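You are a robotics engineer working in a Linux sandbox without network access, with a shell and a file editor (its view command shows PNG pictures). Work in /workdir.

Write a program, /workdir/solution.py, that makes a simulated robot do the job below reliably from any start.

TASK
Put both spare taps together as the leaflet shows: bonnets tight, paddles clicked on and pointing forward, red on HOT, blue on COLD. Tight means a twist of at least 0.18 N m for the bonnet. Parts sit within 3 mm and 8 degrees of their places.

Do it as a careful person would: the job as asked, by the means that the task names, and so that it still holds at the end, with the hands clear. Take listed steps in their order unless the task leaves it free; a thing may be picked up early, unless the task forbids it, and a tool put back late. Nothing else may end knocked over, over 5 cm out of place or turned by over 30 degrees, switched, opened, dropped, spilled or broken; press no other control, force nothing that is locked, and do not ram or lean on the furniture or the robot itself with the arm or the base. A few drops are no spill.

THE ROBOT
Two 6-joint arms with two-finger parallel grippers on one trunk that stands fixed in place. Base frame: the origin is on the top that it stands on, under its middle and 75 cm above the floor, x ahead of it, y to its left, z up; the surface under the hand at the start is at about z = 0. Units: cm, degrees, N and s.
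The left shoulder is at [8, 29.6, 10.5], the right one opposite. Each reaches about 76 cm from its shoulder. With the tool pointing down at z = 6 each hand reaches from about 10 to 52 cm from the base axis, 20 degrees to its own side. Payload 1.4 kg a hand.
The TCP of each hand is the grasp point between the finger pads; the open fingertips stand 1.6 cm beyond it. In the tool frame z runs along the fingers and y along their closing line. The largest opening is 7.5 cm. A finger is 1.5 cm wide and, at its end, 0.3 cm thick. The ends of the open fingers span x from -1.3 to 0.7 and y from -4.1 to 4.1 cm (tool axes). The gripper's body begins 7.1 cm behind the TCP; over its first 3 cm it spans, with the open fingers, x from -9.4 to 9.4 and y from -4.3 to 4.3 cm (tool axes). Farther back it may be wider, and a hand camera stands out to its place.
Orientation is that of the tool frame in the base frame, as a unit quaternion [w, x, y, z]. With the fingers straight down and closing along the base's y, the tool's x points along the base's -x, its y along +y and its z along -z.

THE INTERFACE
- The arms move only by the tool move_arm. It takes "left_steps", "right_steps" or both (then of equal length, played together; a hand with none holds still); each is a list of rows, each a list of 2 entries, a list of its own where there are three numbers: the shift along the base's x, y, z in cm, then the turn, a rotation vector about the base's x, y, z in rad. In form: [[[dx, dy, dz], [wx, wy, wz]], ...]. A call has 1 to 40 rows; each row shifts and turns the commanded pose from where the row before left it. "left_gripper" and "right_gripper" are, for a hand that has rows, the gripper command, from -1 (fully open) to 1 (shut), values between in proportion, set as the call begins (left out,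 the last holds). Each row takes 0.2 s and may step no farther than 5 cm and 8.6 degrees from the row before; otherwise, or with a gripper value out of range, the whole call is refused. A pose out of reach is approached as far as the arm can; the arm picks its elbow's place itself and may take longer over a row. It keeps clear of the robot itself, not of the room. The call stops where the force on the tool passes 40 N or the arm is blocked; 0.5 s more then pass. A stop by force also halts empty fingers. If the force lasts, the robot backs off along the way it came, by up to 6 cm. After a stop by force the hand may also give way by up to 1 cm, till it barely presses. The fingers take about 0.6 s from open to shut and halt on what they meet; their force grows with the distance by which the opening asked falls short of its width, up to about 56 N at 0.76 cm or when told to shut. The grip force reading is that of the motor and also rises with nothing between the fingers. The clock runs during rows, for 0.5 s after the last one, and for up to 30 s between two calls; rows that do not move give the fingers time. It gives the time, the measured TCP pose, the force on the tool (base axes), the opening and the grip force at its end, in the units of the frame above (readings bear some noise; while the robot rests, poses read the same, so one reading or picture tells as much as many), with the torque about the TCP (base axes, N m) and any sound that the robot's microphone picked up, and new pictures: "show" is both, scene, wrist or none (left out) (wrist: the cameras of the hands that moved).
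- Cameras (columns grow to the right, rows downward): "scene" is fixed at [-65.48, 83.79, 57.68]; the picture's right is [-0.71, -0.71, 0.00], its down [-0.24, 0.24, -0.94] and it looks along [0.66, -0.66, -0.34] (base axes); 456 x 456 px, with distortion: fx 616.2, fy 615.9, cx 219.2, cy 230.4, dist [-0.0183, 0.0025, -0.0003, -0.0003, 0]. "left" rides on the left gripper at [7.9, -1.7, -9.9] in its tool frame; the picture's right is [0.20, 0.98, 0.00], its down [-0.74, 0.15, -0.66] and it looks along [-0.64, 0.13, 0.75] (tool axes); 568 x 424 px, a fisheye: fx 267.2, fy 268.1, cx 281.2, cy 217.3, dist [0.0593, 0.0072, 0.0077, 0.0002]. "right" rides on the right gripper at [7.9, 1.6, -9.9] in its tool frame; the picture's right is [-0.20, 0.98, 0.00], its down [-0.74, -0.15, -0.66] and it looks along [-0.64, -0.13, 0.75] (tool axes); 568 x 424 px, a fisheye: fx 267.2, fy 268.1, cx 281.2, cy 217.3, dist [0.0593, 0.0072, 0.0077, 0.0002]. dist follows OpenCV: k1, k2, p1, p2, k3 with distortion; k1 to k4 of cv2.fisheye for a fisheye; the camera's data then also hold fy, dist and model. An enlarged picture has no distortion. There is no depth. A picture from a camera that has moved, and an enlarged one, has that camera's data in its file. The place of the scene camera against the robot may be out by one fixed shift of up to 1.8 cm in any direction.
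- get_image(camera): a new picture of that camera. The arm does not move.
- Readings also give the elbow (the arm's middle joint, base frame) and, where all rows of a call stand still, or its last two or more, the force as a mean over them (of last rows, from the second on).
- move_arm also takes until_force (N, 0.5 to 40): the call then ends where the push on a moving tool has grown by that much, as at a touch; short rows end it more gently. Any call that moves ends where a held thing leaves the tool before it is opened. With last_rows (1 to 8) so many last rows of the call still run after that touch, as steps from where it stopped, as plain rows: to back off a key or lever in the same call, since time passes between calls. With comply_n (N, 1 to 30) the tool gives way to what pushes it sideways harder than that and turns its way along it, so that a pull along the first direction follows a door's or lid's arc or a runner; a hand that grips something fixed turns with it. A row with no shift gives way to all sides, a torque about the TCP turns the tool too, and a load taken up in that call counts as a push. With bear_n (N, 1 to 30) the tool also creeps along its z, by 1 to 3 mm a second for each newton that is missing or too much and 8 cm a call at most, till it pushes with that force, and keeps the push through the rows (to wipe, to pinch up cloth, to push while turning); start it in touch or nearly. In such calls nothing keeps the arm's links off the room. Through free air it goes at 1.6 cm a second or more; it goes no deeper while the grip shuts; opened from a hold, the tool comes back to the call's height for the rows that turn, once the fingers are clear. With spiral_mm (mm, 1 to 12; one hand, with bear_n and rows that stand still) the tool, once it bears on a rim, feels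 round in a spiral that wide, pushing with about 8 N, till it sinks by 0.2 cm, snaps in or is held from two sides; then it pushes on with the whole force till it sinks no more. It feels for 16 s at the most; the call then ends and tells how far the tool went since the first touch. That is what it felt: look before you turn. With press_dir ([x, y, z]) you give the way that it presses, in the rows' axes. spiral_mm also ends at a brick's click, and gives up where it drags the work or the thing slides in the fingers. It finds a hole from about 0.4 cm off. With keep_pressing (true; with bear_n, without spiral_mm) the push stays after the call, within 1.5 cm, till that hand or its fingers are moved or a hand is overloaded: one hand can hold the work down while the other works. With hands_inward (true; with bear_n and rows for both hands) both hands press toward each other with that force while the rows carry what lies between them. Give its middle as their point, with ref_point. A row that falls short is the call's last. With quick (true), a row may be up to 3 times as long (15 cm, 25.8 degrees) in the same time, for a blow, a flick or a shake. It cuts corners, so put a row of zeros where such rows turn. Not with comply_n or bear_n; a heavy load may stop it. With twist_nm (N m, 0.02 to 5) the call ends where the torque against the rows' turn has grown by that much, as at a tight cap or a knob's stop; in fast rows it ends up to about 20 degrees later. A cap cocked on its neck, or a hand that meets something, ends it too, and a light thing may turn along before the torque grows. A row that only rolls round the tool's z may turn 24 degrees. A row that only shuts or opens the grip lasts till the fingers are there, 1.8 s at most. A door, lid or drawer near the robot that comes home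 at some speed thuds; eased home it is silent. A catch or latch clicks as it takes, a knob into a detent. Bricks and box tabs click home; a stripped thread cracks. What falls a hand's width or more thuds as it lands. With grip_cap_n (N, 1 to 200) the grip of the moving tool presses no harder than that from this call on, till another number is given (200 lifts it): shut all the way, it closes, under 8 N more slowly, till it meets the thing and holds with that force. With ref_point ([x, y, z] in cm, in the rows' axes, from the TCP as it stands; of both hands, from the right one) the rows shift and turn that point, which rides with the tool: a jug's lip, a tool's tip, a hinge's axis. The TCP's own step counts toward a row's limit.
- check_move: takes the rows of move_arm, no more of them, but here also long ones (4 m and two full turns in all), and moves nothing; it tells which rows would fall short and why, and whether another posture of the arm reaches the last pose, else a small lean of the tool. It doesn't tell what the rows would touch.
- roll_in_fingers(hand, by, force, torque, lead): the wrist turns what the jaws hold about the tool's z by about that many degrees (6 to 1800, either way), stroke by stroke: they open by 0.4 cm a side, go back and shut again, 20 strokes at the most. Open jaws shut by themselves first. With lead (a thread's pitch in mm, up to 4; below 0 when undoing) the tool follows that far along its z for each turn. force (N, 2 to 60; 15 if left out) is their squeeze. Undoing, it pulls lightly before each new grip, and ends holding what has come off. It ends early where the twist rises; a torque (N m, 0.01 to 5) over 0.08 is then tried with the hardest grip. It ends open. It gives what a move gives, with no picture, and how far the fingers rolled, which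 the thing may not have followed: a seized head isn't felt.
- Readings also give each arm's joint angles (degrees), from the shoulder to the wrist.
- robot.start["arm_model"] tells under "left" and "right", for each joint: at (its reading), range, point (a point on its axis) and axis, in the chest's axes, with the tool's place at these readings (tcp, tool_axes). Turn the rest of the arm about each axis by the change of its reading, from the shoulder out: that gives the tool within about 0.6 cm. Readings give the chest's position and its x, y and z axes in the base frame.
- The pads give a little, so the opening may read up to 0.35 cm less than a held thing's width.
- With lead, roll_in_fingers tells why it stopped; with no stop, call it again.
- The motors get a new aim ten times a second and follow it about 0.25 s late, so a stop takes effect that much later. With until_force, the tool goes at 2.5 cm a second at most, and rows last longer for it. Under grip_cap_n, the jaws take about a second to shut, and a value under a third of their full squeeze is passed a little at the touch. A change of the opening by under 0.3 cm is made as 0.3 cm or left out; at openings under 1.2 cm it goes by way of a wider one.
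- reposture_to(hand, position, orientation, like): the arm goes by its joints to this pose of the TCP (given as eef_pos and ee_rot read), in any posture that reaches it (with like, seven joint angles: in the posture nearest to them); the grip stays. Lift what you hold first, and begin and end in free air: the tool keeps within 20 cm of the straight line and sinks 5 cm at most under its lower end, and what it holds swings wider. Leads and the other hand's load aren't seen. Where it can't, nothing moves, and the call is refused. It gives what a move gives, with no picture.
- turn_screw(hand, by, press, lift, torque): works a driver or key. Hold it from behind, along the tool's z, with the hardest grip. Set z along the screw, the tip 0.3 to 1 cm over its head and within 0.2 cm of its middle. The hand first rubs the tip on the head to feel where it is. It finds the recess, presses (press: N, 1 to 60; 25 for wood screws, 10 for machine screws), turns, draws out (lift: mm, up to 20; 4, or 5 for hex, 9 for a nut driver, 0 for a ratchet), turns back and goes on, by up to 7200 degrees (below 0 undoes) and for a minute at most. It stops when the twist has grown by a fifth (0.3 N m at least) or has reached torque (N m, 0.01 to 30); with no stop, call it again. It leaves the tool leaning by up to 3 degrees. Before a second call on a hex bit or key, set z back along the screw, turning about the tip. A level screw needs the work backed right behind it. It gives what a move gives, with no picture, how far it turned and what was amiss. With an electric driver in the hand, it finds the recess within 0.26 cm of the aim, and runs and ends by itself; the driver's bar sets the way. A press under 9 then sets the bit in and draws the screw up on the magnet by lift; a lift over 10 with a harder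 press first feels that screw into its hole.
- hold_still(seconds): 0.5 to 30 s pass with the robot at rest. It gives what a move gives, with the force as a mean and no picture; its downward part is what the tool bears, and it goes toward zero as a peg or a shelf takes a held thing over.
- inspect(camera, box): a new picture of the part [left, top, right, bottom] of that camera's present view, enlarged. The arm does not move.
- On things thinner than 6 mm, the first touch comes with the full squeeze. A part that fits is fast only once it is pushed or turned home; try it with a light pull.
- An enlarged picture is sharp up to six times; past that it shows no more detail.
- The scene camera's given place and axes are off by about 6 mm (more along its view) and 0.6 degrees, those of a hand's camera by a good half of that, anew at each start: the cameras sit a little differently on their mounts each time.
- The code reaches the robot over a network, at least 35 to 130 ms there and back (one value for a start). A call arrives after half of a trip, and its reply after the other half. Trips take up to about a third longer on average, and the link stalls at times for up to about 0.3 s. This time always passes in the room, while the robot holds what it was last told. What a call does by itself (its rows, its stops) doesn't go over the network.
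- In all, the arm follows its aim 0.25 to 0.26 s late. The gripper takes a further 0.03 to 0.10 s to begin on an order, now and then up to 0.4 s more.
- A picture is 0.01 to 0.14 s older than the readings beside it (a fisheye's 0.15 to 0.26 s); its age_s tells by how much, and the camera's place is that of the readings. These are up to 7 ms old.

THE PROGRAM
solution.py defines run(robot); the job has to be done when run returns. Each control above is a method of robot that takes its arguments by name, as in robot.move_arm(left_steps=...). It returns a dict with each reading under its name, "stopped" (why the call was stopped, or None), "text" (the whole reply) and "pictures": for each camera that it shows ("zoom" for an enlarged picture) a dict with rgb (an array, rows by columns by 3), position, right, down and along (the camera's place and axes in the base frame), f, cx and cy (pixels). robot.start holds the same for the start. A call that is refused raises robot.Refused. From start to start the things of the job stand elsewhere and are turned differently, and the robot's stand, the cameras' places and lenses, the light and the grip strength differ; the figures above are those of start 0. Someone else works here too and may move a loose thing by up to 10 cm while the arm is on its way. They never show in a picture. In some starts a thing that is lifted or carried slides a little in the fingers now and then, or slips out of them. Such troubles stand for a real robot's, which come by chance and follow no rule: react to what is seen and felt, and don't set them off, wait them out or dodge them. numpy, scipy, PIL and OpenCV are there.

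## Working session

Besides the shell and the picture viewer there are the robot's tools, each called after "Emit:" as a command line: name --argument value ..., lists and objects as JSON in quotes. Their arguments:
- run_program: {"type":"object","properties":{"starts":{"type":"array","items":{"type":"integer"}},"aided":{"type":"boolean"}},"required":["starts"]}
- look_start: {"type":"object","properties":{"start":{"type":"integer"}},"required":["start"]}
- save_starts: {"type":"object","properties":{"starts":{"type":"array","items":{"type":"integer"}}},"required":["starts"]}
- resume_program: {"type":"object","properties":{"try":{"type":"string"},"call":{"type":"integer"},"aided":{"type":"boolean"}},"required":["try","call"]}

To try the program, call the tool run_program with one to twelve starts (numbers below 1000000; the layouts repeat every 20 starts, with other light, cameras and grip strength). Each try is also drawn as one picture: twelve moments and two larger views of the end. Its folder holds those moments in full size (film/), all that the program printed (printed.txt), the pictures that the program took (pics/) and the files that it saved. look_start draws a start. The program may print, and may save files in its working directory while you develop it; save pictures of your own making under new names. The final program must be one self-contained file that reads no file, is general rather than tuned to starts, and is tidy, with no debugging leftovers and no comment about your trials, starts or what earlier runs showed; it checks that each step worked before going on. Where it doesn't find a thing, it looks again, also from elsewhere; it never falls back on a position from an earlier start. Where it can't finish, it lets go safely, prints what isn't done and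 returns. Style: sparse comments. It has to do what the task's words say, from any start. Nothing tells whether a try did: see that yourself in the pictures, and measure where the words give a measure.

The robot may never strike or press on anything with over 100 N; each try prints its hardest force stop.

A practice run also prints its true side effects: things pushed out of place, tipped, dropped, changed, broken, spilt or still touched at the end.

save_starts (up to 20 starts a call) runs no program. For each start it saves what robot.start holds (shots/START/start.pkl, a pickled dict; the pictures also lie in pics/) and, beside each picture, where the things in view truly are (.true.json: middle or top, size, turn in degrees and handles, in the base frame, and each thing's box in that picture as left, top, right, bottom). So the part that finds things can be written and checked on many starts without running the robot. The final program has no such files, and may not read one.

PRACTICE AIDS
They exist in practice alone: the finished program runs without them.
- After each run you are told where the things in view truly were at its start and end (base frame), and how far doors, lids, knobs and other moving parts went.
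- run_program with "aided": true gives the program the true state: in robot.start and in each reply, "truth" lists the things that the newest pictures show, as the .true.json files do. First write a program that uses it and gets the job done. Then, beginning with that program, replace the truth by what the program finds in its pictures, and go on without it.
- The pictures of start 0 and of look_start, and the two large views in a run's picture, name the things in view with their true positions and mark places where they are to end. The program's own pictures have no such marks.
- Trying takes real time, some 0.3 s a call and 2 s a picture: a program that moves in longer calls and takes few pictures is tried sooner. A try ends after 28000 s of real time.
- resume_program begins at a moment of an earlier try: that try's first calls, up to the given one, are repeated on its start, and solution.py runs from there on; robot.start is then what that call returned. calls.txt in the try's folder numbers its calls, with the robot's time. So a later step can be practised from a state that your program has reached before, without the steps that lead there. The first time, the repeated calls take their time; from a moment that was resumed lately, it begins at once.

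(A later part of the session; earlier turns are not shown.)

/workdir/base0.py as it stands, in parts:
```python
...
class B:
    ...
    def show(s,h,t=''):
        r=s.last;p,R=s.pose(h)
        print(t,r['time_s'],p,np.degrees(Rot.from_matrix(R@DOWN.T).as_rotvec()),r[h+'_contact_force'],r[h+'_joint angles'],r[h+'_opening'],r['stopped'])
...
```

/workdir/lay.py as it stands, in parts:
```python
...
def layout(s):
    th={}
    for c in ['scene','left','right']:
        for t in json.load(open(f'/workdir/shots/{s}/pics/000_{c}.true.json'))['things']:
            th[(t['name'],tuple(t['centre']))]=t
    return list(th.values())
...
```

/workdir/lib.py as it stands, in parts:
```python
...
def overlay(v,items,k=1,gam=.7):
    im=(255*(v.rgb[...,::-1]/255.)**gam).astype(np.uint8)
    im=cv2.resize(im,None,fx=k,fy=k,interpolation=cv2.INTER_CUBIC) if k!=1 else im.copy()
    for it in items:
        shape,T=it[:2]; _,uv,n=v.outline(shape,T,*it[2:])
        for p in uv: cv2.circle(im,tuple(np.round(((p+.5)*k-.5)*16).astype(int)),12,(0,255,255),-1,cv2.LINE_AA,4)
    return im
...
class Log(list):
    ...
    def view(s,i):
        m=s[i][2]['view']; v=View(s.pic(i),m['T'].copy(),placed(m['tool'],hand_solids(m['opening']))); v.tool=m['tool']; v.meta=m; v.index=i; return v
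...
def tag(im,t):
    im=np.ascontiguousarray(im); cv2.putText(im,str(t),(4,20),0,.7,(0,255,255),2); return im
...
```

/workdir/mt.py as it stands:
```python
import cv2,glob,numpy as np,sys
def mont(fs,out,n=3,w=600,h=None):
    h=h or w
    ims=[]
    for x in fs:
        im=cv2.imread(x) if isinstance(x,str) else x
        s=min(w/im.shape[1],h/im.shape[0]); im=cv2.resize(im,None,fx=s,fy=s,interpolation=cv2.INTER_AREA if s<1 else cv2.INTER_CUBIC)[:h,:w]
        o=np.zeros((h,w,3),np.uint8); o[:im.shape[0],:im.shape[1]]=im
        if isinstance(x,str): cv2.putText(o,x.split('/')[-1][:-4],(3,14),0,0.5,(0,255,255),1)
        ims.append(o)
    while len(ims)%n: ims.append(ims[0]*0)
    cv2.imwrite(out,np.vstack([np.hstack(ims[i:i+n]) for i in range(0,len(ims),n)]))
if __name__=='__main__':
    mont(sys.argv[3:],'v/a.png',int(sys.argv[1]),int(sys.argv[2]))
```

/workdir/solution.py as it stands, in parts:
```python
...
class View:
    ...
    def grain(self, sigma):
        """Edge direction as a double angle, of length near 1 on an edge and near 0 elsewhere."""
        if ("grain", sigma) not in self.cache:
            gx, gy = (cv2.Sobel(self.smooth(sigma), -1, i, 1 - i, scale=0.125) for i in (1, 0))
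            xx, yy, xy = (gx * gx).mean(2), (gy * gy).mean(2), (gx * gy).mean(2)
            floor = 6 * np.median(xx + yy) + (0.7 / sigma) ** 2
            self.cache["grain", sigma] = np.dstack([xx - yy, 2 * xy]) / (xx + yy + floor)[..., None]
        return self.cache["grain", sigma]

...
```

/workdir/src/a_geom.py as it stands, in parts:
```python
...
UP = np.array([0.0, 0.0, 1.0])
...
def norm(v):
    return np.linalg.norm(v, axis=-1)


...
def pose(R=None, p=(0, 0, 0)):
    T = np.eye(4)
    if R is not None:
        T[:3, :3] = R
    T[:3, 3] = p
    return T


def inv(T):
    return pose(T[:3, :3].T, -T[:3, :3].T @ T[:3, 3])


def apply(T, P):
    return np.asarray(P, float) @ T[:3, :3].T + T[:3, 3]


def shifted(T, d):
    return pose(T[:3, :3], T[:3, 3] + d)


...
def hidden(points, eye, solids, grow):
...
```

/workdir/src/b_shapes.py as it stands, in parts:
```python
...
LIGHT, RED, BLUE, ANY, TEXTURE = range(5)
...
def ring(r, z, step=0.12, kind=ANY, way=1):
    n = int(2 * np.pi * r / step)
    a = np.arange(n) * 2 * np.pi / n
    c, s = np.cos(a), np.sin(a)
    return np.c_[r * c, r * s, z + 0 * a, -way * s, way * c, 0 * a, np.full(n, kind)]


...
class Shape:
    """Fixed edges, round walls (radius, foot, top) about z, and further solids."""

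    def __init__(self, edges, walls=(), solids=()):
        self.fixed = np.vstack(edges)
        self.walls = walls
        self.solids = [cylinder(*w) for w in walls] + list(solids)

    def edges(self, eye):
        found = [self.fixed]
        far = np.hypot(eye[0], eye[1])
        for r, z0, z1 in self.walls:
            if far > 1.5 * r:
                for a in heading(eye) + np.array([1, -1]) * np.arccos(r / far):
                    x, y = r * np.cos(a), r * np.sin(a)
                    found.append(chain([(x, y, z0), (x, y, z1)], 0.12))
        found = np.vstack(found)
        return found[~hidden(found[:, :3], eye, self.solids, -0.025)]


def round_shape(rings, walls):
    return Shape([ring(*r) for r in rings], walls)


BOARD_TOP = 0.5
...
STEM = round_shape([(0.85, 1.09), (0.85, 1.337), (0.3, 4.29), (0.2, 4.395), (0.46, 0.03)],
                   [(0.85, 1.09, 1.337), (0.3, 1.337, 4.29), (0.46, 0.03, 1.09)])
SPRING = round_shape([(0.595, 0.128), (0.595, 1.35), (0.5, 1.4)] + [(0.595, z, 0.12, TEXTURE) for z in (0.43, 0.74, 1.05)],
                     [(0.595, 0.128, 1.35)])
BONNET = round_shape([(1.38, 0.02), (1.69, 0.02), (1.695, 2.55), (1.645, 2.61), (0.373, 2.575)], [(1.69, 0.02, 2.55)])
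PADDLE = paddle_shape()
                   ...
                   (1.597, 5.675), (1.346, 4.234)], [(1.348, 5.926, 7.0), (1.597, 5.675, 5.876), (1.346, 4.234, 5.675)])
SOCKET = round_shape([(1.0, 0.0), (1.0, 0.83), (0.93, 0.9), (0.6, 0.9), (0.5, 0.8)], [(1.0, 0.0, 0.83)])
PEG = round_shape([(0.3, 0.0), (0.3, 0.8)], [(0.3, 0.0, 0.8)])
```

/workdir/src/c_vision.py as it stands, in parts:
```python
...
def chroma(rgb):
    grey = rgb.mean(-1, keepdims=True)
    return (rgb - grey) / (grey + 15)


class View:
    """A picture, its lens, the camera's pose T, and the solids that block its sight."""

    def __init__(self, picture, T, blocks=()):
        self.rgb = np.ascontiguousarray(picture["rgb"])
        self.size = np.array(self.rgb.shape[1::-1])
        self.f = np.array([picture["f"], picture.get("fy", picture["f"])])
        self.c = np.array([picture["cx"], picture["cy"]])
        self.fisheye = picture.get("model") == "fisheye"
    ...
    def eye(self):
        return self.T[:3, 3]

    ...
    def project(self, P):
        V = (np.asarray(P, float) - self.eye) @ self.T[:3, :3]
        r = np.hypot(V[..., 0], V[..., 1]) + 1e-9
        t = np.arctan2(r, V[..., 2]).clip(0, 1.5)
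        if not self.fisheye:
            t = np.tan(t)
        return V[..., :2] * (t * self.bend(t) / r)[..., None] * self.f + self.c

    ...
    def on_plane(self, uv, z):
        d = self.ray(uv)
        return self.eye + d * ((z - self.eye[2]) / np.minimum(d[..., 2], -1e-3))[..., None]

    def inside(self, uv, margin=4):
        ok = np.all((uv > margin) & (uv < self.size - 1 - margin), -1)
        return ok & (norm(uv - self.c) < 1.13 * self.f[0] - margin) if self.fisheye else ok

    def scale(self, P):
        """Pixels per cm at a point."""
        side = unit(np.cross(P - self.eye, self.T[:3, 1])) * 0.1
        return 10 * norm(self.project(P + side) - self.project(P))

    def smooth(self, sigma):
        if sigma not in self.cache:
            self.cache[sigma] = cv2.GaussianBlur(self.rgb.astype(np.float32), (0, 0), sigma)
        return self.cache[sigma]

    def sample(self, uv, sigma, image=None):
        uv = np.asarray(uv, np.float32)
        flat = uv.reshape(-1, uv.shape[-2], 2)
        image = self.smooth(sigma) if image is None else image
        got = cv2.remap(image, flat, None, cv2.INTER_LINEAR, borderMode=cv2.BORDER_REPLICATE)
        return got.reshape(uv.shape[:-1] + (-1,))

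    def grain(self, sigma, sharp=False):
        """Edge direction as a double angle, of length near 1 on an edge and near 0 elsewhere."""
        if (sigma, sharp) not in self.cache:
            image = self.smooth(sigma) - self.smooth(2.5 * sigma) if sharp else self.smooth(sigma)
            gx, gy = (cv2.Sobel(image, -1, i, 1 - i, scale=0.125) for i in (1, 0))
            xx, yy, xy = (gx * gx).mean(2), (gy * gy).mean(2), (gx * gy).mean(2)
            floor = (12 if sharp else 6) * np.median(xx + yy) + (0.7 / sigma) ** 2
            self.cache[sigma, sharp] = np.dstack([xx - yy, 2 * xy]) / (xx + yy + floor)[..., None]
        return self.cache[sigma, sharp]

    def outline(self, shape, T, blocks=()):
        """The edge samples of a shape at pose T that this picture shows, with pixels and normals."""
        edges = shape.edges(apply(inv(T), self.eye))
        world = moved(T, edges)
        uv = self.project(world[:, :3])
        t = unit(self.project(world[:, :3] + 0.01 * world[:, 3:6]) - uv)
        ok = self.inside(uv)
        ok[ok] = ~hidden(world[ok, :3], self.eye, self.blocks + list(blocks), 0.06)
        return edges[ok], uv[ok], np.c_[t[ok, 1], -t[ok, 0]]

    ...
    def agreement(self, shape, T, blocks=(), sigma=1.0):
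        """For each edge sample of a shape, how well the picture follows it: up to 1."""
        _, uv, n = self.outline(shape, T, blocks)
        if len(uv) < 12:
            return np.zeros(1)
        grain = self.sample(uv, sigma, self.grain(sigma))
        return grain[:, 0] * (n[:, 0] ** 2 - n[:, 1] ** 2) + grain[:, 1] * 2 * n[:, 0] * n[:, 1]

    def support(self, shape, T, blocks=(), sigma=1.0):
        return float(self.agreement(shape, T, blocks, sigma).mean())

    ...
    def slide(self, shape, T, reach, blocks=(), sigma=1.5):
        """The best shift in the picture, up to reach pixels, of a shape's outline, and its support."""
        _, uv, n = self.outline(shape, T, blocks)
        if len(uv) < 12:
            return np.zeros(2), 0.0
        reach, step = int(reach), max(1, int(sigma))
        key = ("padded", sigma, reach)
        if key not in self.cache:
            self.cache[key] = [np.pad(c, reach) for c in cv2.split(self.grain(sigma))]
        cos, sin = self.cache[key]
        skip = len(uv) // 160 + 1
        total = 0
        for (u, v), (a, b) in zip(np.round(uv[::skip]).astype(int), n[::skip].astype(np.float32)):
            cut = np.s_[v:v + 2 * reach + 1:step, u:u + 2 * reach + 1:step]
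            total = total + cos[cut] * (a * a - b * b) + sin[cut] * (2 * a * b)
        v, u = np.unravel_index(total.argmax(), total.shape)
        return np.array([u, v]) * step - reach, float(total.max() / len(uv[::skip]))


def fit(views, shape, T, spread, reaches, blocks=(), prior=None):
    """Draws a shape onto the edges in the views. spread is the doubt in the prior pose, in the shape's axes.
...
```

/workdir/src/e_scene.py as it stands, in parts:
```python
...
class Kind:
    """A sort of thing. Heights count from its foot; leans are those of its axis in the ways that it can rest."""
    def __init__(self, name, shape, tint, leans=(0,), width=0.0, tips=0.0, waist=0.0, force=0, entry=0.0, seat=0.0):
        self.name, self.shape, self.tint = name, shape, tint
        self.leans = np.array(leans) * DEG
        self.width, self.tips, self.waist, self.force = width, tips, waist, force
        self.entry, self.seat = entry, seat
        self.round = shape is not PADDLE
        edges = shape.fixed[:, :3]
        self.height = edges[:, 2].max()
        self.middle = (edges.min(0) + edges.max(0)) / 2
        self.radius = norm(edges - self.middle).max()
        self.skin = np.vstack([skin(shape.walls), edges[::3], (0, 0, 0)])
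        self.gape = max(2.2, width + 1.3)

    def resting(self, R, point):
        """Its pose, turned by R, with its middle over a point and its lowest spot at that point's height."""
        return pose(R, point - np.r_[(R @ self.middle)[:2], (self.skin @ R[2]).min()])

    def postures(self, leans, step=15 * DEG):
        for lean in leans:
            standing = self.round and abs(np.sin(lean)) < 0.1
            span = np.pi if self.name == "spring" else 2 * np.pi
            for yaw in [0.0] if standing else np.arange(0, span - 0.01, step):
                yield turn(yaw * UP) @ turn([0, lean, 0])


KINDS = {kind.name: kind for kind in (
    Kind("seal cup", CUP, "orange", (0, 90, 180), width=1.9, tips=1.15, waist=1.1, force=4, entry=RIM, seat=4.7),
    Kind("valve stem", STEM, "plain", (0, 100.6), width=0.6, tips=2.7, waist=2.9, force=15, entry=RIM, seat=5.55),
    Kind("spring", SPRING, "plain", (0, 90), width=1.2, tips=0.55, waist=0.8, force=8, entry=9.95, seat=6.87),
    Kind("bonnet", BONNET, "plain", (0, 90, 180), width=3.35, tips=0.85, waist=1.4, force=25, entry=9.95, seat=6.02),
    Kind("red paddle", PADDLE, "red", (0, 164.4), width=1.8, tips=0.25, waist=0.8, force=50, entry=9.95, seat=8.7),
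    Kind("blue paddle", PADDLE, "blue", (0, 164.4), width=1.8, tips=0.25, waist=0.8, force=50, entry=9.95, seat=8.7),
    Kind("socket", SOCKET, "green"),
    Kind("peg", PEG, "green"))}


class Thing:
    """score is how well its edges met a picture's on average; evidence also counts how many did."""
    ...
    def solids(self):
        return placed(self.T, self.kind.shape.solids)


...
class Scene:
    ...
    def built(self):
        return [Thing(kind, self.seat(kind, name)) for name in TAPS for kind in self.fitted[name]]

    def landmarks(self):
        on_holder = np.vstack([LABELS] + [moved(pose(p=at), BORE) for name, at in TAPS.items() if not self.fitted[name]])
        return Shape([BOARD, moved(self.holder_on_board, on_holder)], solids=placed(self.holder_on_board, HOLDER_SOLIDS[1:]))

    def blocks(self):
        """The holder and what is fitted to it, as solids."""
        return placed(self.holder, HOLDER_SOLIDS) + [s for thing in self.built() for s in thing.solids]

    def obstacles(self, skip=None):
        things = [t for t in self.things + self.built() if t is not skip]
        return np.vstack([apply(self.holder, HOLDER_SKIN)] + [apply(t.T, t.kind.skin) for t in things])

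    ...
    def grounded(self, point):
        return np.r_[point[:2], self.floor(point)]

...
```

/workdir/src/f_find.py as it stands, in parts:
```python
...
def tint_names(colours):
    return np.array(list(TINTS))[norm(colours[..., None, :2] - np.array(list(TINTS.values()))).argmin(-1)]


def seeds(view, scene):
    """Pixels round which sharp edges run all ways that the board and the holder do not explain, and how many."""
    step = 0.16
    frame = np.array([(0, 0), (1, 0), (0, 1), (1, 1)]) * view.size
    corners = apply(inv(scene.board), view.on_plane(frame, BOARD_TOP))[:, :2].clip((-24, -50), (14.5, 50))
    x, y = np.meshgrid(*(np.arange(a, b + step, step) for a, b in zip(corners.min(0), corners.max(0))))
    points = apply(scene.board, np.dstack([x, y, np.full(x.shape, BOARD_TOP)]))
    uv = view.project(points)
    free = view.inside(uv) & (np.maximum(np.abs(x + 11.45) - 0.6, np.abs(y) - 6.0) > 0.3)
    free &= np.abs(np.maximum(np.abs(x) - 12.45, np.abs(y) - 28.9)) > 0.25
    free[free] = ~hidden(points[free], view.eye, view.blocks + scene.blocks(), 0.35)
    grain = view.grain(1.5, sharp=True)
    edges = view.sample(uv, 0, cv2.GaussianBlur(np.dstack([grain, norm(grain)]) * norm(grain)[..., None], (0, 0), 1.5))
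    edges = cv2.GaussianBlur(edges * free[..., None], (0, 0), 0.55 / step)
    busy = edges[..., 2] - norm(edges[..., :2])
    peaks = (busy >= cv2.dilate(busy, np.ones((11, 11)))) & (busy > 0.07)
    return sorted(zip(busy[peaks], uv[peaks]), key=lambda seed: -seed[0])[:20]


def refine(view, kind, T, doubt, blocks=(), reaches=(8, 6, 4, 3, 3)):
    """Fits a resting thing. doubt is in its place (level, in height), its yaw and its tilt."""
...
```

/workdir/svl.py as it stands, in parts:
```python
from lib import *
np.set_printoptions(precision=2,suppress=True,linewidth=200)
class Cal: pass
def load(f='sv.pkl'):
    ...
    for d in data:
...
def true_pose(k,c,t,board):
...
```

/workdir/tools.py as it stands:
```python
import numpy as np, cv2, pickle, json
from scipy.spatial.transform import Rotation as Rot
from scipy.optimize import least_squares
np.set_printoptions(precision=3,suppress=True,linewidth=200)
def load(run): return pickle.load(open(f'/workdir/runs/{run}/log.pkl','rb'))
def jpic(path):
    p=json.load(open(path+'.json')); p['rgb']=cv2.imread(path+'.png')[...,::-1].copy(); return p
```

View /workdir/v/a.png

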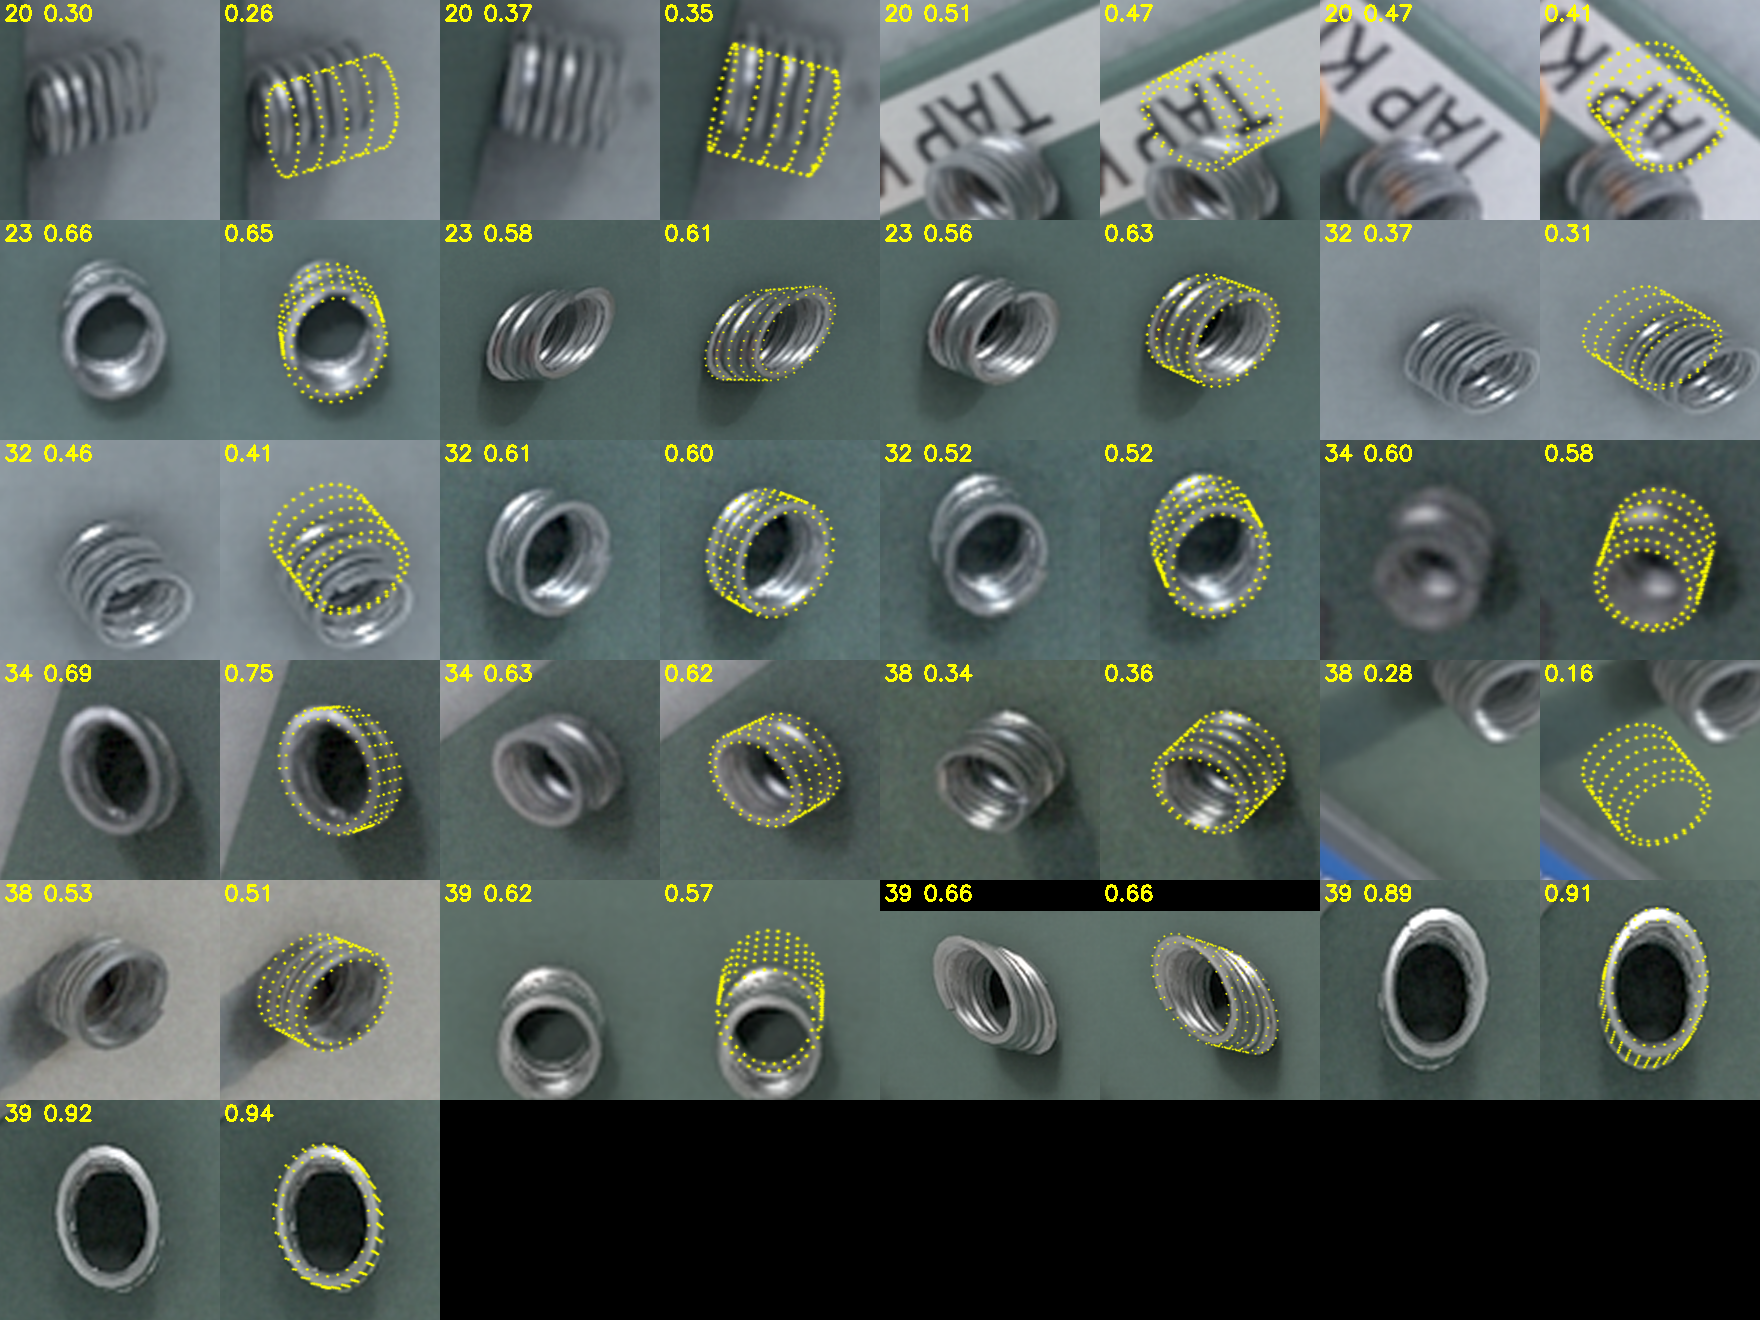

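```bash
cd /workdir && python3 - <<'E'
s=open('src/b_shapes.py').read()
s=s.replace('''    """Fixed edges, round walls (radius, foot, top) about z, and further solids."""

    def __init__''','''    """Fixed edges, round walls (radius, foot, top) about z, and further solids."""
    wiry = False

    def __init__''')
s=s.replace('''def round_shape(''','''class Coil(Shape):
    """Wire wound about z: a texture on its outside, and on its inside where that shows through an end."""
    wiry = True

    def __init__(self, outer, inner, length):
        turns = np.linspace(0.1, length - 0.08, 8)
        super().__init__([ring(outer, z, 0.12, ANY if z in turns[[0, -1]] else TEXTURE) for z in turns]
                         + [ring(inner + 0.04, z) for z in (0.02, length)], [(outer, turns[0], turns[-1])])
        self.lining, self.inner, self.length = np.vstack([ring(inner, z, 0.12, TEXTURE) for z in turns]), inner, length

    def edges(self, eye):
        sight = eye - self.lining[:, :3]
        exits = self.lining[:, :3] + sight * ((np.clip(eye[2], 0, self.length) - self.lining[:, 2]) / sight[:, 2])[:, None]
        return np.vstack([super().edges(eye), self.lining[norm(exits[:, :2]) < self.inner - 0.03]])


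def round_shape(''')
a=s.index('SPRING = '); b=s.index('BONNET = ')
s=s[:a]+'SPRING = Coil(0.595, 0.46, 1.42)\n'+s[b:]
open('src/b_shapes.py','w').write(s)
s=open('src/c_vision.py').read()
a=s.index('    def grain('); b=s.index('    def outline(')
s=s[:a]+'''    def grain(self, sigma, fine=False):
        """Edge direction as a double angle, of length near 1 on an edge and near 0 elsewhere; or that of fine lines."""
        if (sigma, fine) not in self.cache:
            image = self.smooth(sigma) - self.smooth(2.5 * sigma) if fine else self.smooth(sigma)
            gx, gy = (cv2.Sobel(image, -1, i, 1 - i, scale=0.125) for i in (1, 0))
            xx, yy, xy = (gx * gx).mean(2), (gy * gy).mean(2), (gx * gy).mean(2)
            floor = (12 if fine else 6) * np.median(xx + yy) + (0.7 / sigma) ** 2
            if fine:
                xx, yy, xy = (cv2.GaussianBlur(c, (0, 0), FS*sigma) for c in (xx, yy, xy))
            self.cache[sigma, fine] = np.dstack([xx - yy, 2 * xy]) / (xx + yy + floor*FF)[..., None]
        return self.cache[sigma, fine]

'''+s[b:]
s=s.replace("self.sample(uv, sigma, self.grain(sigma))","self.sample(uv, sigma, self.grain(sigma, shape.wiry))")
s=s.replace('key = ("padded", sigma, reach)','key = (sigma, shape.wiry, reach)').replace("cv2.split(self.grain(sigma))","cv2.split(self.grain(sigma, shape.wiry))")
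s=s.replace("class View:","FS,FF=1.0,1.0\nclass View:")
open('src/c_vision.py','w').write(s)
E
cat > t16.py <<'E'
from svl import *
import lib,sys
D=load(); ims=[]
cases=[]
for d in D:
    for k,c,t in d['things']:
        if k!='spring': continue
        n=0
        for v in d['views']:
            if v.inside(v.project(c),40) and not hidden(c[None],v.eye,v.blocks+d['scene'].blocks(),0.3)[0]: cases.append((d,v,c,t,n)); n+=1
K=KINDS['spring']
for sg,fs,ff in ((1,1,1),(1,1.5,1),(1,1.5,.5),(1.5,1,1),(1.5,1,.5),(1.5,1.5,.5),(2,1,.5)):
    lib.FS,lib.FF=fs,ff; out=[]; err=[]
    for d,v,c,t,n in cases:
        v.cache={}
        T=true_pose('spring',c,t,d['board']); sh,s=v.slide(SPRING,T,32,(),sg); out.append(s); err.append(norm(sh)/v.scale(c))
    out=np.array(out); print(sg,fs,ff,np.sort(out)[[0,1,2,3,5,10,15]],np.sort(err)[::-1][:8])
lib.FS,lib.FF=1.5,.5
for d,v,c,t,n in cases:
    if n>1: continue
    v.cache={}
    T=true_pose('spring',c,t,d['board']); sh,s=v.slide(SPRING,T,32,(),1); T=shifted(T,v.on_plane(v.project(c)+sh,c[2])-c)
    T2=refine(v,K,T,(0.5,0.12,0.15,0.002),(),(4,3))
    u,w=(v.project(apply(T,K.middle))).astype(int); h=int(v.scale(c)*1.3)
    for im,lab in ((overlay(v,[(SPRING,T)],3),f"{d['n']} {s:.2f}"),(overlay(v,[(SPRING,T2)],3),f"{v.support(SPRING,T2,(),1):.2f}")):
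        im=cv2.copyMakeBorder(im,300,300,300,300,0)[300+3*(w-h):300+3*(w+h),300+3*(u-h):300+3*(u+h)]
        ims.append(tag(cv2.resize(im,(220,220)),lab))
mont(ims,'v/a.png',8,220)
E
rm -f v/a.png; timeout 400 python3 t16.py
```

```text
1 1 1 [0.4  0.41 0.42 0.44 0.47 0.55 0.6 ] [1.86 1.3  0.52 0.37 0.28 0.28 0.27 0.25]
1 1.5 1 [0.38 0.39 0.41 0.42 0.47 0.52 0.58] [1.88 1.3  0.53 0.4  0.29 0.28 0.27 0.27]
1 1.5 0.5 [0.4  0.42 0.44 0.45 0.48 0.54 0.6 ] [1.88 1.3  0.53 0.4  0.31 0.31 0.28 0.27]
1.5 1 1 [0.32 0.33 0.33 0.34 0.39 0.45 0.51] [1.3  0.8  0.52 0.45 0.44 0.38 0.38 0.36]
1.5 1 0.5 [0.34 0.35 0.35 0.36 0.41 0.47 0.53] [1.3  0.8  0.52 0.45 0.44 0.41 0.38 0.38]
1.5 1.5 0.5 [0.31 0.31 0.35 0.36 0.38 0.43 0.52] [1.29 0.78 0.55 0.48 0.47 0.42 0.41 0.38]
2 1 0.5 [0.22 0.22 0.27 0.29 0.32 0.41 0.48] [1.34 1.29 0.83 0.75 0.55 0.53 0.51 0.45]
```

View /workdir/v/a.png

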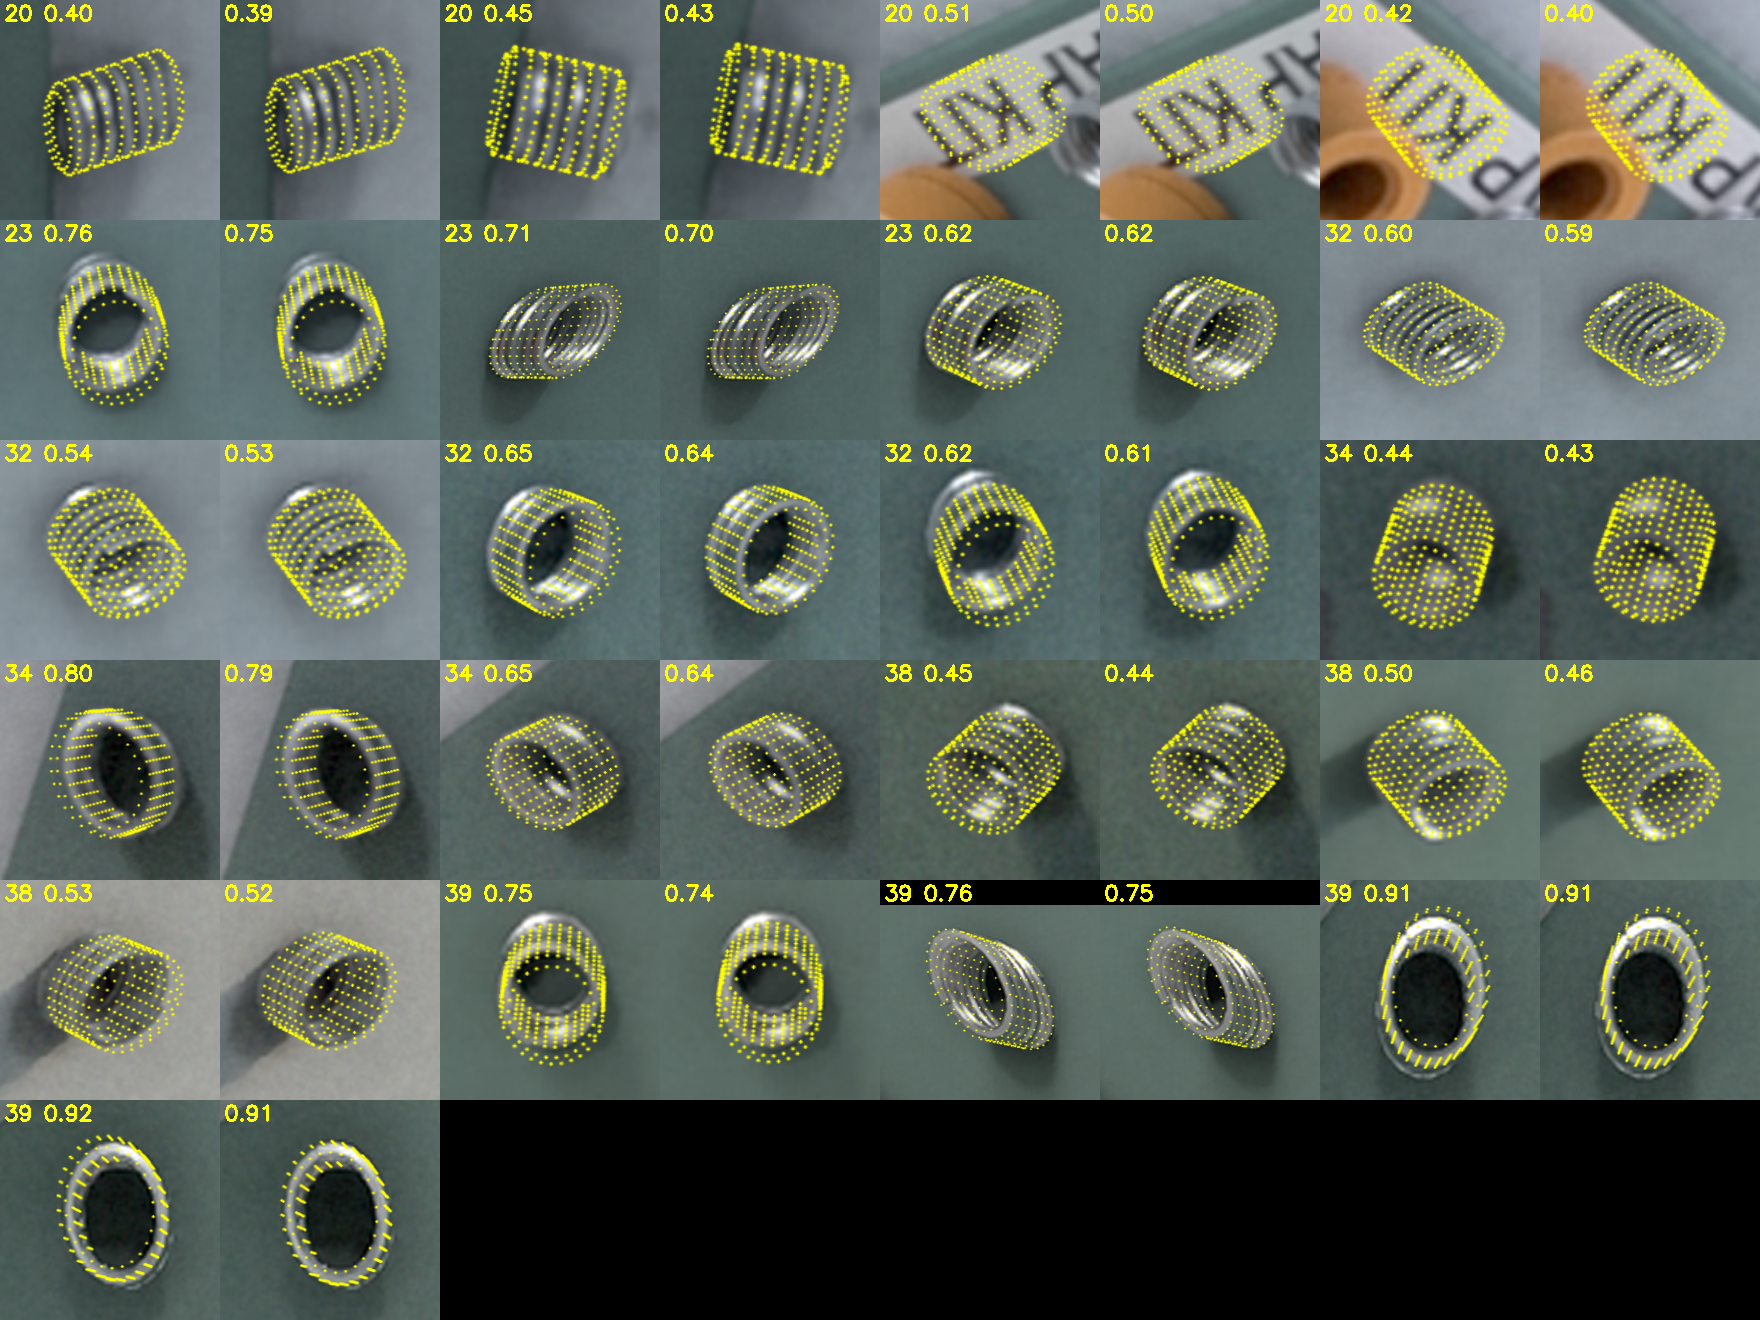

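```bash
cd /workdir && cat > t17.py <<'E'
from svl import *
D=load(); ims=[]
def cases(x,y):
    for d in D:
        for s in (1,-1):
            T=d['board']@pose(p=(x,s*y,0.5))
            for v in d['views']:
                if v.inside(v.project(T[:3,3]),50) and not hidden(T[None,:3,3]+.4*UP,v.eye,v.blocks+d['scene'].blocks(),1.0)[0]: yield d,v,T
cs=list(cases(-7.45,19.45)); print(len(cs))
res=[]
for R in (0.95,1.0,1.05,1.1):
  for h in (0.6,0.8,1.0,1.2):
    for r in (0.5,0.55,0.6):
        S=round_shape([(R,0),(R,h),(r,h)],[(R,0,h)])
        res.append((np.mean([v.slide(S,T,8,(),1.0)[1] for d,v,T in cs[::2]]),R,h,r))
print(np.array(sorted(res)[::-1][:5]))
_,R,h,r=max(res); S=round_shape([(R,0),(R,h),(r,h)],[(R,0,h)]); P=[]
for d,v,T in cs:
    sh,s=v.slide(S,T,16,(),1.0); p=apply(inv(d['board']),v.on_plane(v.project(T[:3,3])+sh,.5)); P.append([p[0],abs(p[1])])
print(np.median(P,0),np.std(P,0))
cs=list(cases(-7.5,24.95)); print(len(cs)); res=[]
for R in (0.25,0.3,0.35,0.4):
  for h in (0.5,0.7,0.9,1.1,1.3):
        S=round_shape([(R,0),(R,h)],[(R,0,h)])
        res.append((np.mean([v.slide(S,T,8,(),1.0)[1] for d,v,T in cs]),R,h))
print(np.array(sorted(res)[::-1][:5]))
for s in range(20):
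    from lay import layout
    L=layout(s); h=np.array([t for t in L if t['name']=='tap holder'][0]['centre'])
    o=[]
    for t in L:
        if t['name'] in KINDS:
            c=np.array(t['centre'])-h
            for nm,(x,y) in (('sock',(-7.45,19.45)),('peg',(-7.5,25))):
                dd=np.hypot(c[0]-x,abs(c[1])-y)
                if dd<3: o.append(f"{t['name']}-{nm} {dd:.1f} z{t['centre'][2]}")
            if abs(c[0]+11.45)<1.5 and abs(c[1])<3.5: o.append(t['name']+' label')
    print(s,o,end='; ')
E
timeout 500 python3 t17.py
```

```text
33
[[0.77 1.   0.8  0.5 ]
 [0.76 1.   0.8  0.55]
 [0.76 1.   0.6  0.5 ]
 [0.75 0.95 1.   0.5 ]
 [0.75 1.   1.   0.5 ]]
[-7.45 19.44] [0.1  0.11]
32
[[0.63 0.3  0.5 ]
 [0.59 0.3  0.7 ]
 [0.58 0.25 0.5 ]
 [0.56 0.35 0.5 ]
 [0.54 0.25 0.7 ]]
0 ['seal cup label', 'spring label']; 1 []; 2 ['spring-peg 2.6 z1.2']; 3 ['seal cup label']; 4 ['spring-sock 1.8 z1.2']; 5 ['valve stem-peg 1.7 z2.7']; 6 ['seal cup-sock 2.5 z1.5', 'seal cup label', 'red paddle-peg 2.8 z1.3']; 7 ['valve stem-peg 1.6 z2.7', 'spring label']; 8 ['valve stem-peg 1.3 z2.7', 'seal cup-sock 2.9 z1.5']; 9 ['valve stem-sock 2.8 z2.7']; 10 ['valve stem-peg 2.4 z2.7']; 11 ['red paddle-peg 2.1 z1.3']; 12 ['seal cup-peg 1.6 z1.5']; 13 ['valve stem-sock 2.3 z2.7']; 14 []; 15 []; 16 ['seal cup label', 'valve stem-peg 2.2 z2.7']; 17 []; 18 ['valve stem-peg 1.3 z2.7']; 19 []; 
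```

```bash
cd /workdir && python3 - <<'E'
s=open('src/b_shapes.py').read()
a=s.index('SOCKET = ')
s=s[:a]+'''SOCKET = round_shape([(1.0, 0.0), (1.0, 0.82), (0.5, 0.82)], [(1.0, 0.0, 0.82)])
PEG = round_shape([(0.3, 0.0), (0.3, 0.6)], [(0.3, 0.0, 0.6)])
'''
open('src/b_shapes.py','w').write(s)
s=open('src/c_vision.py').read()
s=s.replace("FS,FF=1.0,1.0\n","").replace("FS*sigma","1.5 * sigma").replace("floor*FF","floor").replace("(12 if fine else 6) * np.median","6 * np.median")
s=s.replace('''        """For each edge sample of a shape, how well the picture follows it: up to 1."""
        _, uv, n = self.outline(shape, T, blocks)
        if len(uv) < 12:
            return np.zeros(1)
''','''        """For each edge sample of a shape, how well the picture follows it: up to 1."""
        _, uv, n = self.outline(shape, T, blocks)
        if len(uv) < 12:
            return np.zeros(1)
''')
open('src/c_vision.py','w').write(s)
s=open('src/e_scene.py').read()
s=s.replace('''    Kind("blue paddle", PADDLE, "blue", (0, 164.4), width=1.8, tips=0.25, waist=0.8, force=50, entry=9.95, seat=8.7),
    Kind("socket", SOCKET, "green"),
    Kind("peg", PEG, "green"))}
''','''    Kind("blue paddle", PADDLE, "blue", (0, 164.4), width=1.8, tips=0.25, waist=0.8, force=50, entry=9.95, seat=8.7))}
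STUDS = [(kind, pose(p=(-7.47, s * y, BOARD_TOP))) for s in (1, -1)
         for kind, y in ((Kind("socket", SOCKET, "green"), 19.45), (Kind("peg", PEG, "green"), 24.95))]
''')
s=s.replace('''    def landmarks(self):''','''    def studs(self):
        return [Thing(kind, self.board @ T) for kind, T in STUDS]

    def landmarks(self):''')
s=s.replace("self.things + self.built() if t is not skip","self.things + self.built() + self.studs() if t is not skip")
open('src/e_scene.py','w').write(s)

s=open('src/f_find.py').read()
a=s.index('def seeds(')
s=s[:a]+'''def erase_print(view, scene):
    """Wipes the lettering, which looks much like a spring, off the board's label."""
    corners = apply(scene.board, [(-12.15, -2.9, 0.5), (-10.75, -2.9, 0.5), (-10.75, 2.9, 0.5), (-12.15, 2.9, 0.5)])
    label = cv2.fillPoly(np.zeros(view.rgb.shape[:2], np.uint8), [view.project(corners).clip(-2000, 2000).astype(np.int32)], 1) > 0
    if label.sum() > 200:
        flat = cv2.medianBlur(view.rgb, 2 * int(0.3 * view.scale(corners.mean(0))) + 3)
        paper = label & (flat.mean(2) > 0.75 * np.percentile(view.rgb[label].mean(1), 80))
        view.rgb, view.cache = np.where(paper[..., None], flat, view.rgb), {}


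def seeds(view, scene):
    """Pixels round which sharp edges run all ways that the board and the holder do not explain, and how many."""
    step = 0.16
    frame = np.array([(0, 0), (1, 0), (0, 1), (1, 1)]) * view.size
    corners = apply(inv(scene.board), view.on_plane(frame, BOARD_TOP))[:, :2].clip((-24, -50), (14.5, 50))
    x, y = np.meshgrid(*(np.arange(a, b + step, step) for a, b in zip(corners.min(0), corners.max(0))))
    points = apply(scene.board, np.dstack([x, y, np.full(x.shape, BOARD_TOP)]))
    uv = view.project(points)
    free = view.inside(uv)
    for out in (np.maximum(np.abs(x + 11.45) - 0.6, np.abs(y) - 6.0), np.maximum(np.abs(x) - 12.45, np.abs(y) - 28.9)):
        free &= np.abs(out) > 0.25
    studs = [s for thing in scene.studs() for s in thing.solids]
    free[free] = ~hidden(points[free], view.eye, view.blocks + scene.blocks() + studs, 0.3)
    grain = view.grain(1.5, fine=True)
    edges = view.sample(uv, 0, np.dstack([grain, norm(grain)]) * (norm(grain) ** 2)[..., None])
    edges = cv2.GaussianBlur(edges * free[..., None], (0, 0), 0.55 / step)
    busy = edges[..., 2] - norm(edges[..., :2])
    peaks = (busy >= cv2.dilate(busy, np.ones((11, 11)))) & (busy > 0.04)
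    return sorted(zip(busy[peaks], uv[peaks]), key=lambda seed: -seed[0])[:20]


def refine(view, kind, T, doubt, blocks=(), reaches=(8, 6, 4, 3, 3)):
    """Fits a resting thing. doubt is in its place (level, in height), its yaw and its tilt."""
    level, height, yaw, tilt = doubt
    if kind.round and abs(T[2, 2]) > 0.9:
        yaw = 1e-3
    R = np.kron(np.eye(2), T[:3, :3])
    spread = R.T @ np.diag(np.square([level, level, height, tilt, tilt, yaw])) @ R
    return fit([view], kind.shape, T, spread, reaches, blocks)[0]


def slid(view, shape, T, middle, reach, blocks=()):
    """A pose shifted on the level by up to about reach, to where the shape meets the picture's edges best."""
    centre = apply(T, middle)
    scale = view.scale(centre)
    sigma = (1.0 if shape.wiry else 2.0) + 0.5 * (scale > 35)
    shift, support = view.slide(shape, T, 8 * np.ceil(reach * scale / 8), blocks, sigma)
    return shifted(T, view.on_plane(view.project(centre) + shift, centre[2]) - centre), support


def judged(view, kind, T, blocks):
    agreement = view.agreement(kind.shape, T, blocks, 1.0 if kind.shape.wiry else 1.5)
    uv = view.outline(kind.shape, T, blocks)[1]
    spots = len(np.unique(np.round(uv / (0.14 * view.scale(T[:3, 3]))), axis=0))
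    return Thing(kind, T, agreement.mean(), (agreement.mean() - kind.least + 0.15) * spots)


def match(view, scene, kind, pixel, leans, reach, blocks):
    """The resting Thing of a kind that best explains the edges near a pixel, or None."""
    point = scene.grounded(view.on_plane(pixel, scene.floor(view.on_plane(pixel, 1.0)) + min(kind.height / 2, 1.3)))
    tries = [slid(view, kind.shape, kind.resting(R, point), kind.middle, reach, blocks) for R in kind.postures(leans)]
    found = []
    for T, support in sorted(tries, key=lambda pair: -pair[1])[:3]:
        if support > 0.6 * kind.least:
            centre = apply(T, kind.middle)
            lift = scene.floor(apply(T, kind.waist * UP)) - point[2]
            T = shifted(T, view.on_plane(view.project(centre), centre[2] + lift) - centre)
            T = refine(view, kind, T, (0.5, 0.12, 0.15, 0.002 if kind.round else 0.05), blocks, (6, 4, 3))
            thing = judged(view, kind, T, blocks)
            if thing.score > kind.least and covers(view, thing, pixel, 0.4):
                tint = tint_names(view.tint(kind.shape, T, blocks))
                if tint == kind.tint or (tint, kind.shape) in (("green", STEM), ("green", SPRING)):
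                    found.append(thing)
    return strongest(found)


def strongest(things):
    return max(filter(None, things), key=lambda thing: thing.evidence, default=None)


def covers(view, thing, pixel, margin):
    return hidden(view.on_plane(pixel, -1.0)[None], view.eye, thing.solids, margin)[0]


def shown(view, thing, blocks):
    """The share of a thing that a view would show."""
    points = apply(thing.T, thing.kind.skin)
    return np.mean(view.inside(view.project(points)) & ~hidden(points, view.eye, view.blocks + blocks, 0.0))


def sight(view, scene):
    """All the parts that an enlarged view shows."""
    erase_print(view, scene)
    found, blocks = [], scene.blocks()
    for busy, pixel in seeds(view, scene):
        if any(covers(view, thing, pixel, 0.25) for thing in found):
            continue
        patch = pixel + 0.6 * view.scale(view.on_plane(pixel, 1.0)) * np.mgrid[-1:1:7j, -1:1:7j].reshape(2, -1).T
        names = tint_names(chroma(view.sample(patch, 1.5)))
        tints = [t for t in ("orange", "red", "blue") if np.mean(names == t) > 0.15] or ["plain"]
        kinds = [kind for kind in KINDS.values() if kind.tint in tints]
        hiding = blocks + [s for thing in found for s in thing.solids]
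        best = strongest(match(view, scene, kind, pixel, kind.leans[:1], kind.radius + 0.2, hiding) for kind in kinds)
        if busy > 0.08 and (best is None or best.score < best.kind.least + 0.15):
            best = strongest([best] + [match(view, scene, kind, pixel, kind.leans[1:], kind.radius + 0.2, hiding) for kind in kinds])
        if best and not any(norm(best.middle - other.middle) < 1.0 for other in found + scene.studs()):
            found.append(best)
    return [thing for thing in found if shown(view, thing, blocks) > 0.6]
'''
open('src/f_find.py','w').write(s)
s=open('src/e_scene.py').read()
s=s.replace("        self.gape = max","        self.least = 0.33 if shape.wiry else 0.55\n        self.gape = max")
open('src/e_scene.py','w').write(s)
E
sed -i 's/; print(.   FX.*$//' t13.py
rm -f v/a.png; timeout 560 python3 -u t13.py
```

```text
20 seeds 84 t 14 seal 0.76/46,0.76/50; seal 0.89/69,0.87/70,0.90/75; valv 0.72/26,0.82/31; valv ; spri ; spri 0.40/22; bonn 0.78/43,0.82/63,0.87/75,0.89/79; bonn 0.86/74,0.77/56,0.86/75; red  0.85/89,0.79/80,0.80/87; blue 0.79/71,0.79/73,0.78/68,0.78/68
   FP spring0.55/29L90 spring0.37/17L0 spring0.51/28L0 spring0.46/24L90 spring0.46/24L90 bonnet0.56/18L90 spring0.38/21L90
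23 seeds 95 t 19 seal 0.74/46,0.72/42,0.80/52; seal 0.88/69,0.85/62; valv 0.61/20; valv 0.87/39,0.84/35,0.80/28,0.85/37; spri 0.73/47,0.49/32,0.50/32; spri 0.69/46e0.4,0.61/44,0.54/38,0.50/34,0.54/39,0.66/44; bonn 0.89/82; bonn 0.89/73,0.90/76,0.88/72,0.90/82,0.92/78; red  0.67/38L170e0.5,0.88/96,0.83/88,0.84/89; blue 0.80/78
   FP spring0.52/33L90 spring0.48/23L90 spring0.50/26L90 spring0.33/14L0 spring0.40/22L0 spring0.37/21L90
32 seeds 106 t 18 seal 0.90/73,0.86/65,0.81/51; seal 0.90/70,0.88/69,0.83/56; valv 0.84/36,0.86/38,0.84/34; valv 0.79/29,0.82/33,0.79/34; spri 0.58/36,0.52/35; spri 0.64/45,0.58/39,0.60/37,0.52/34; bonn 0.80/43,0.84/65; bonn 0.86/73,0.86/74,0.87/75,0.83/69; red  0.70/60,0.78/78,0.80/76,0.75/48,0.79/76,0.79/70; blue 0.84/95,0.82/65,0.88/72,0.82/88
   FP bonnet0.59/17L90 spring0.56/30L90 spring0.49/26L90 spring0.44/23L0 spring0.43/22L0 spring0.34/17L0 spring0.36/18L0 spring0.37/16L0
34 seeds 69 t 15 seal 0.91/70,0.92/80,0.95/77; seal 0.74/34,0.91/76,0.93/79,0.90/76; valv 0.61/17e0.5,0.68/22,0.64/20; valv 0.80/32,0.74/15,0.78/33,0.76/34; spri 0.42/27,0.49/26,0.38/19; spri 0.73/50,0.63/45; bonn 0.84/68,0.81/67; bonn 0.84/71,0.79/49,0.62/27,0.78/59; red  0.82/82,0.78/75; blue 0.72/65e0.4,0.84/90,0.73/42
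   FP spring0.39/20L0
38 seeds 79 t 14 seal 0.88/63,0.84/39,0.82/58; seal 0.88/69,0.84/61; valv 0.73/29,0.82/33,0.82/34; valv 0.82/23,0.87/37,0.85/33; spri 0.43/26,0.46/28; spri 0.50/31; bonn 0.75/58,0.75/59,0.80/68,0.78/58; bonn 0.88/48,0.86/78,0.86/67; red  0.84/87,0.82/78; blue 0.55/24e0.7,0.63/41L10,0.72/59L10,0.60/39e0.5
   FP bonnet0.59/23L90 spring0.37/17L0 bonnet0.73/22L90 spring0.55/29L90 spring0.58/30L90
39 seeds 82 t 13 seal 0.74/47,0.88/68; seal 0.81/54,0.82/55,0.85/58; valv 0.81/40,0.78/37e0.7; valv 0.75/33,0.77/27,0.72/32; spri 0.93/45,0.95/48,0.73/51,0.74/52e0.5; spri 0.91/59,0.91/52,0.75/57; bonn 0.87/79,0.87/71e0.7; bonn 0.87/44,0.89/77,0.85/64,0.89/78; red  0.85/96,0.84/92,0.87/89; blue 0.72/64
   FP spring0.56/29L90 spring0.49/27L90 spring0.40/23L0 spring0.48/27L90 bonnet0.70/31L90
```

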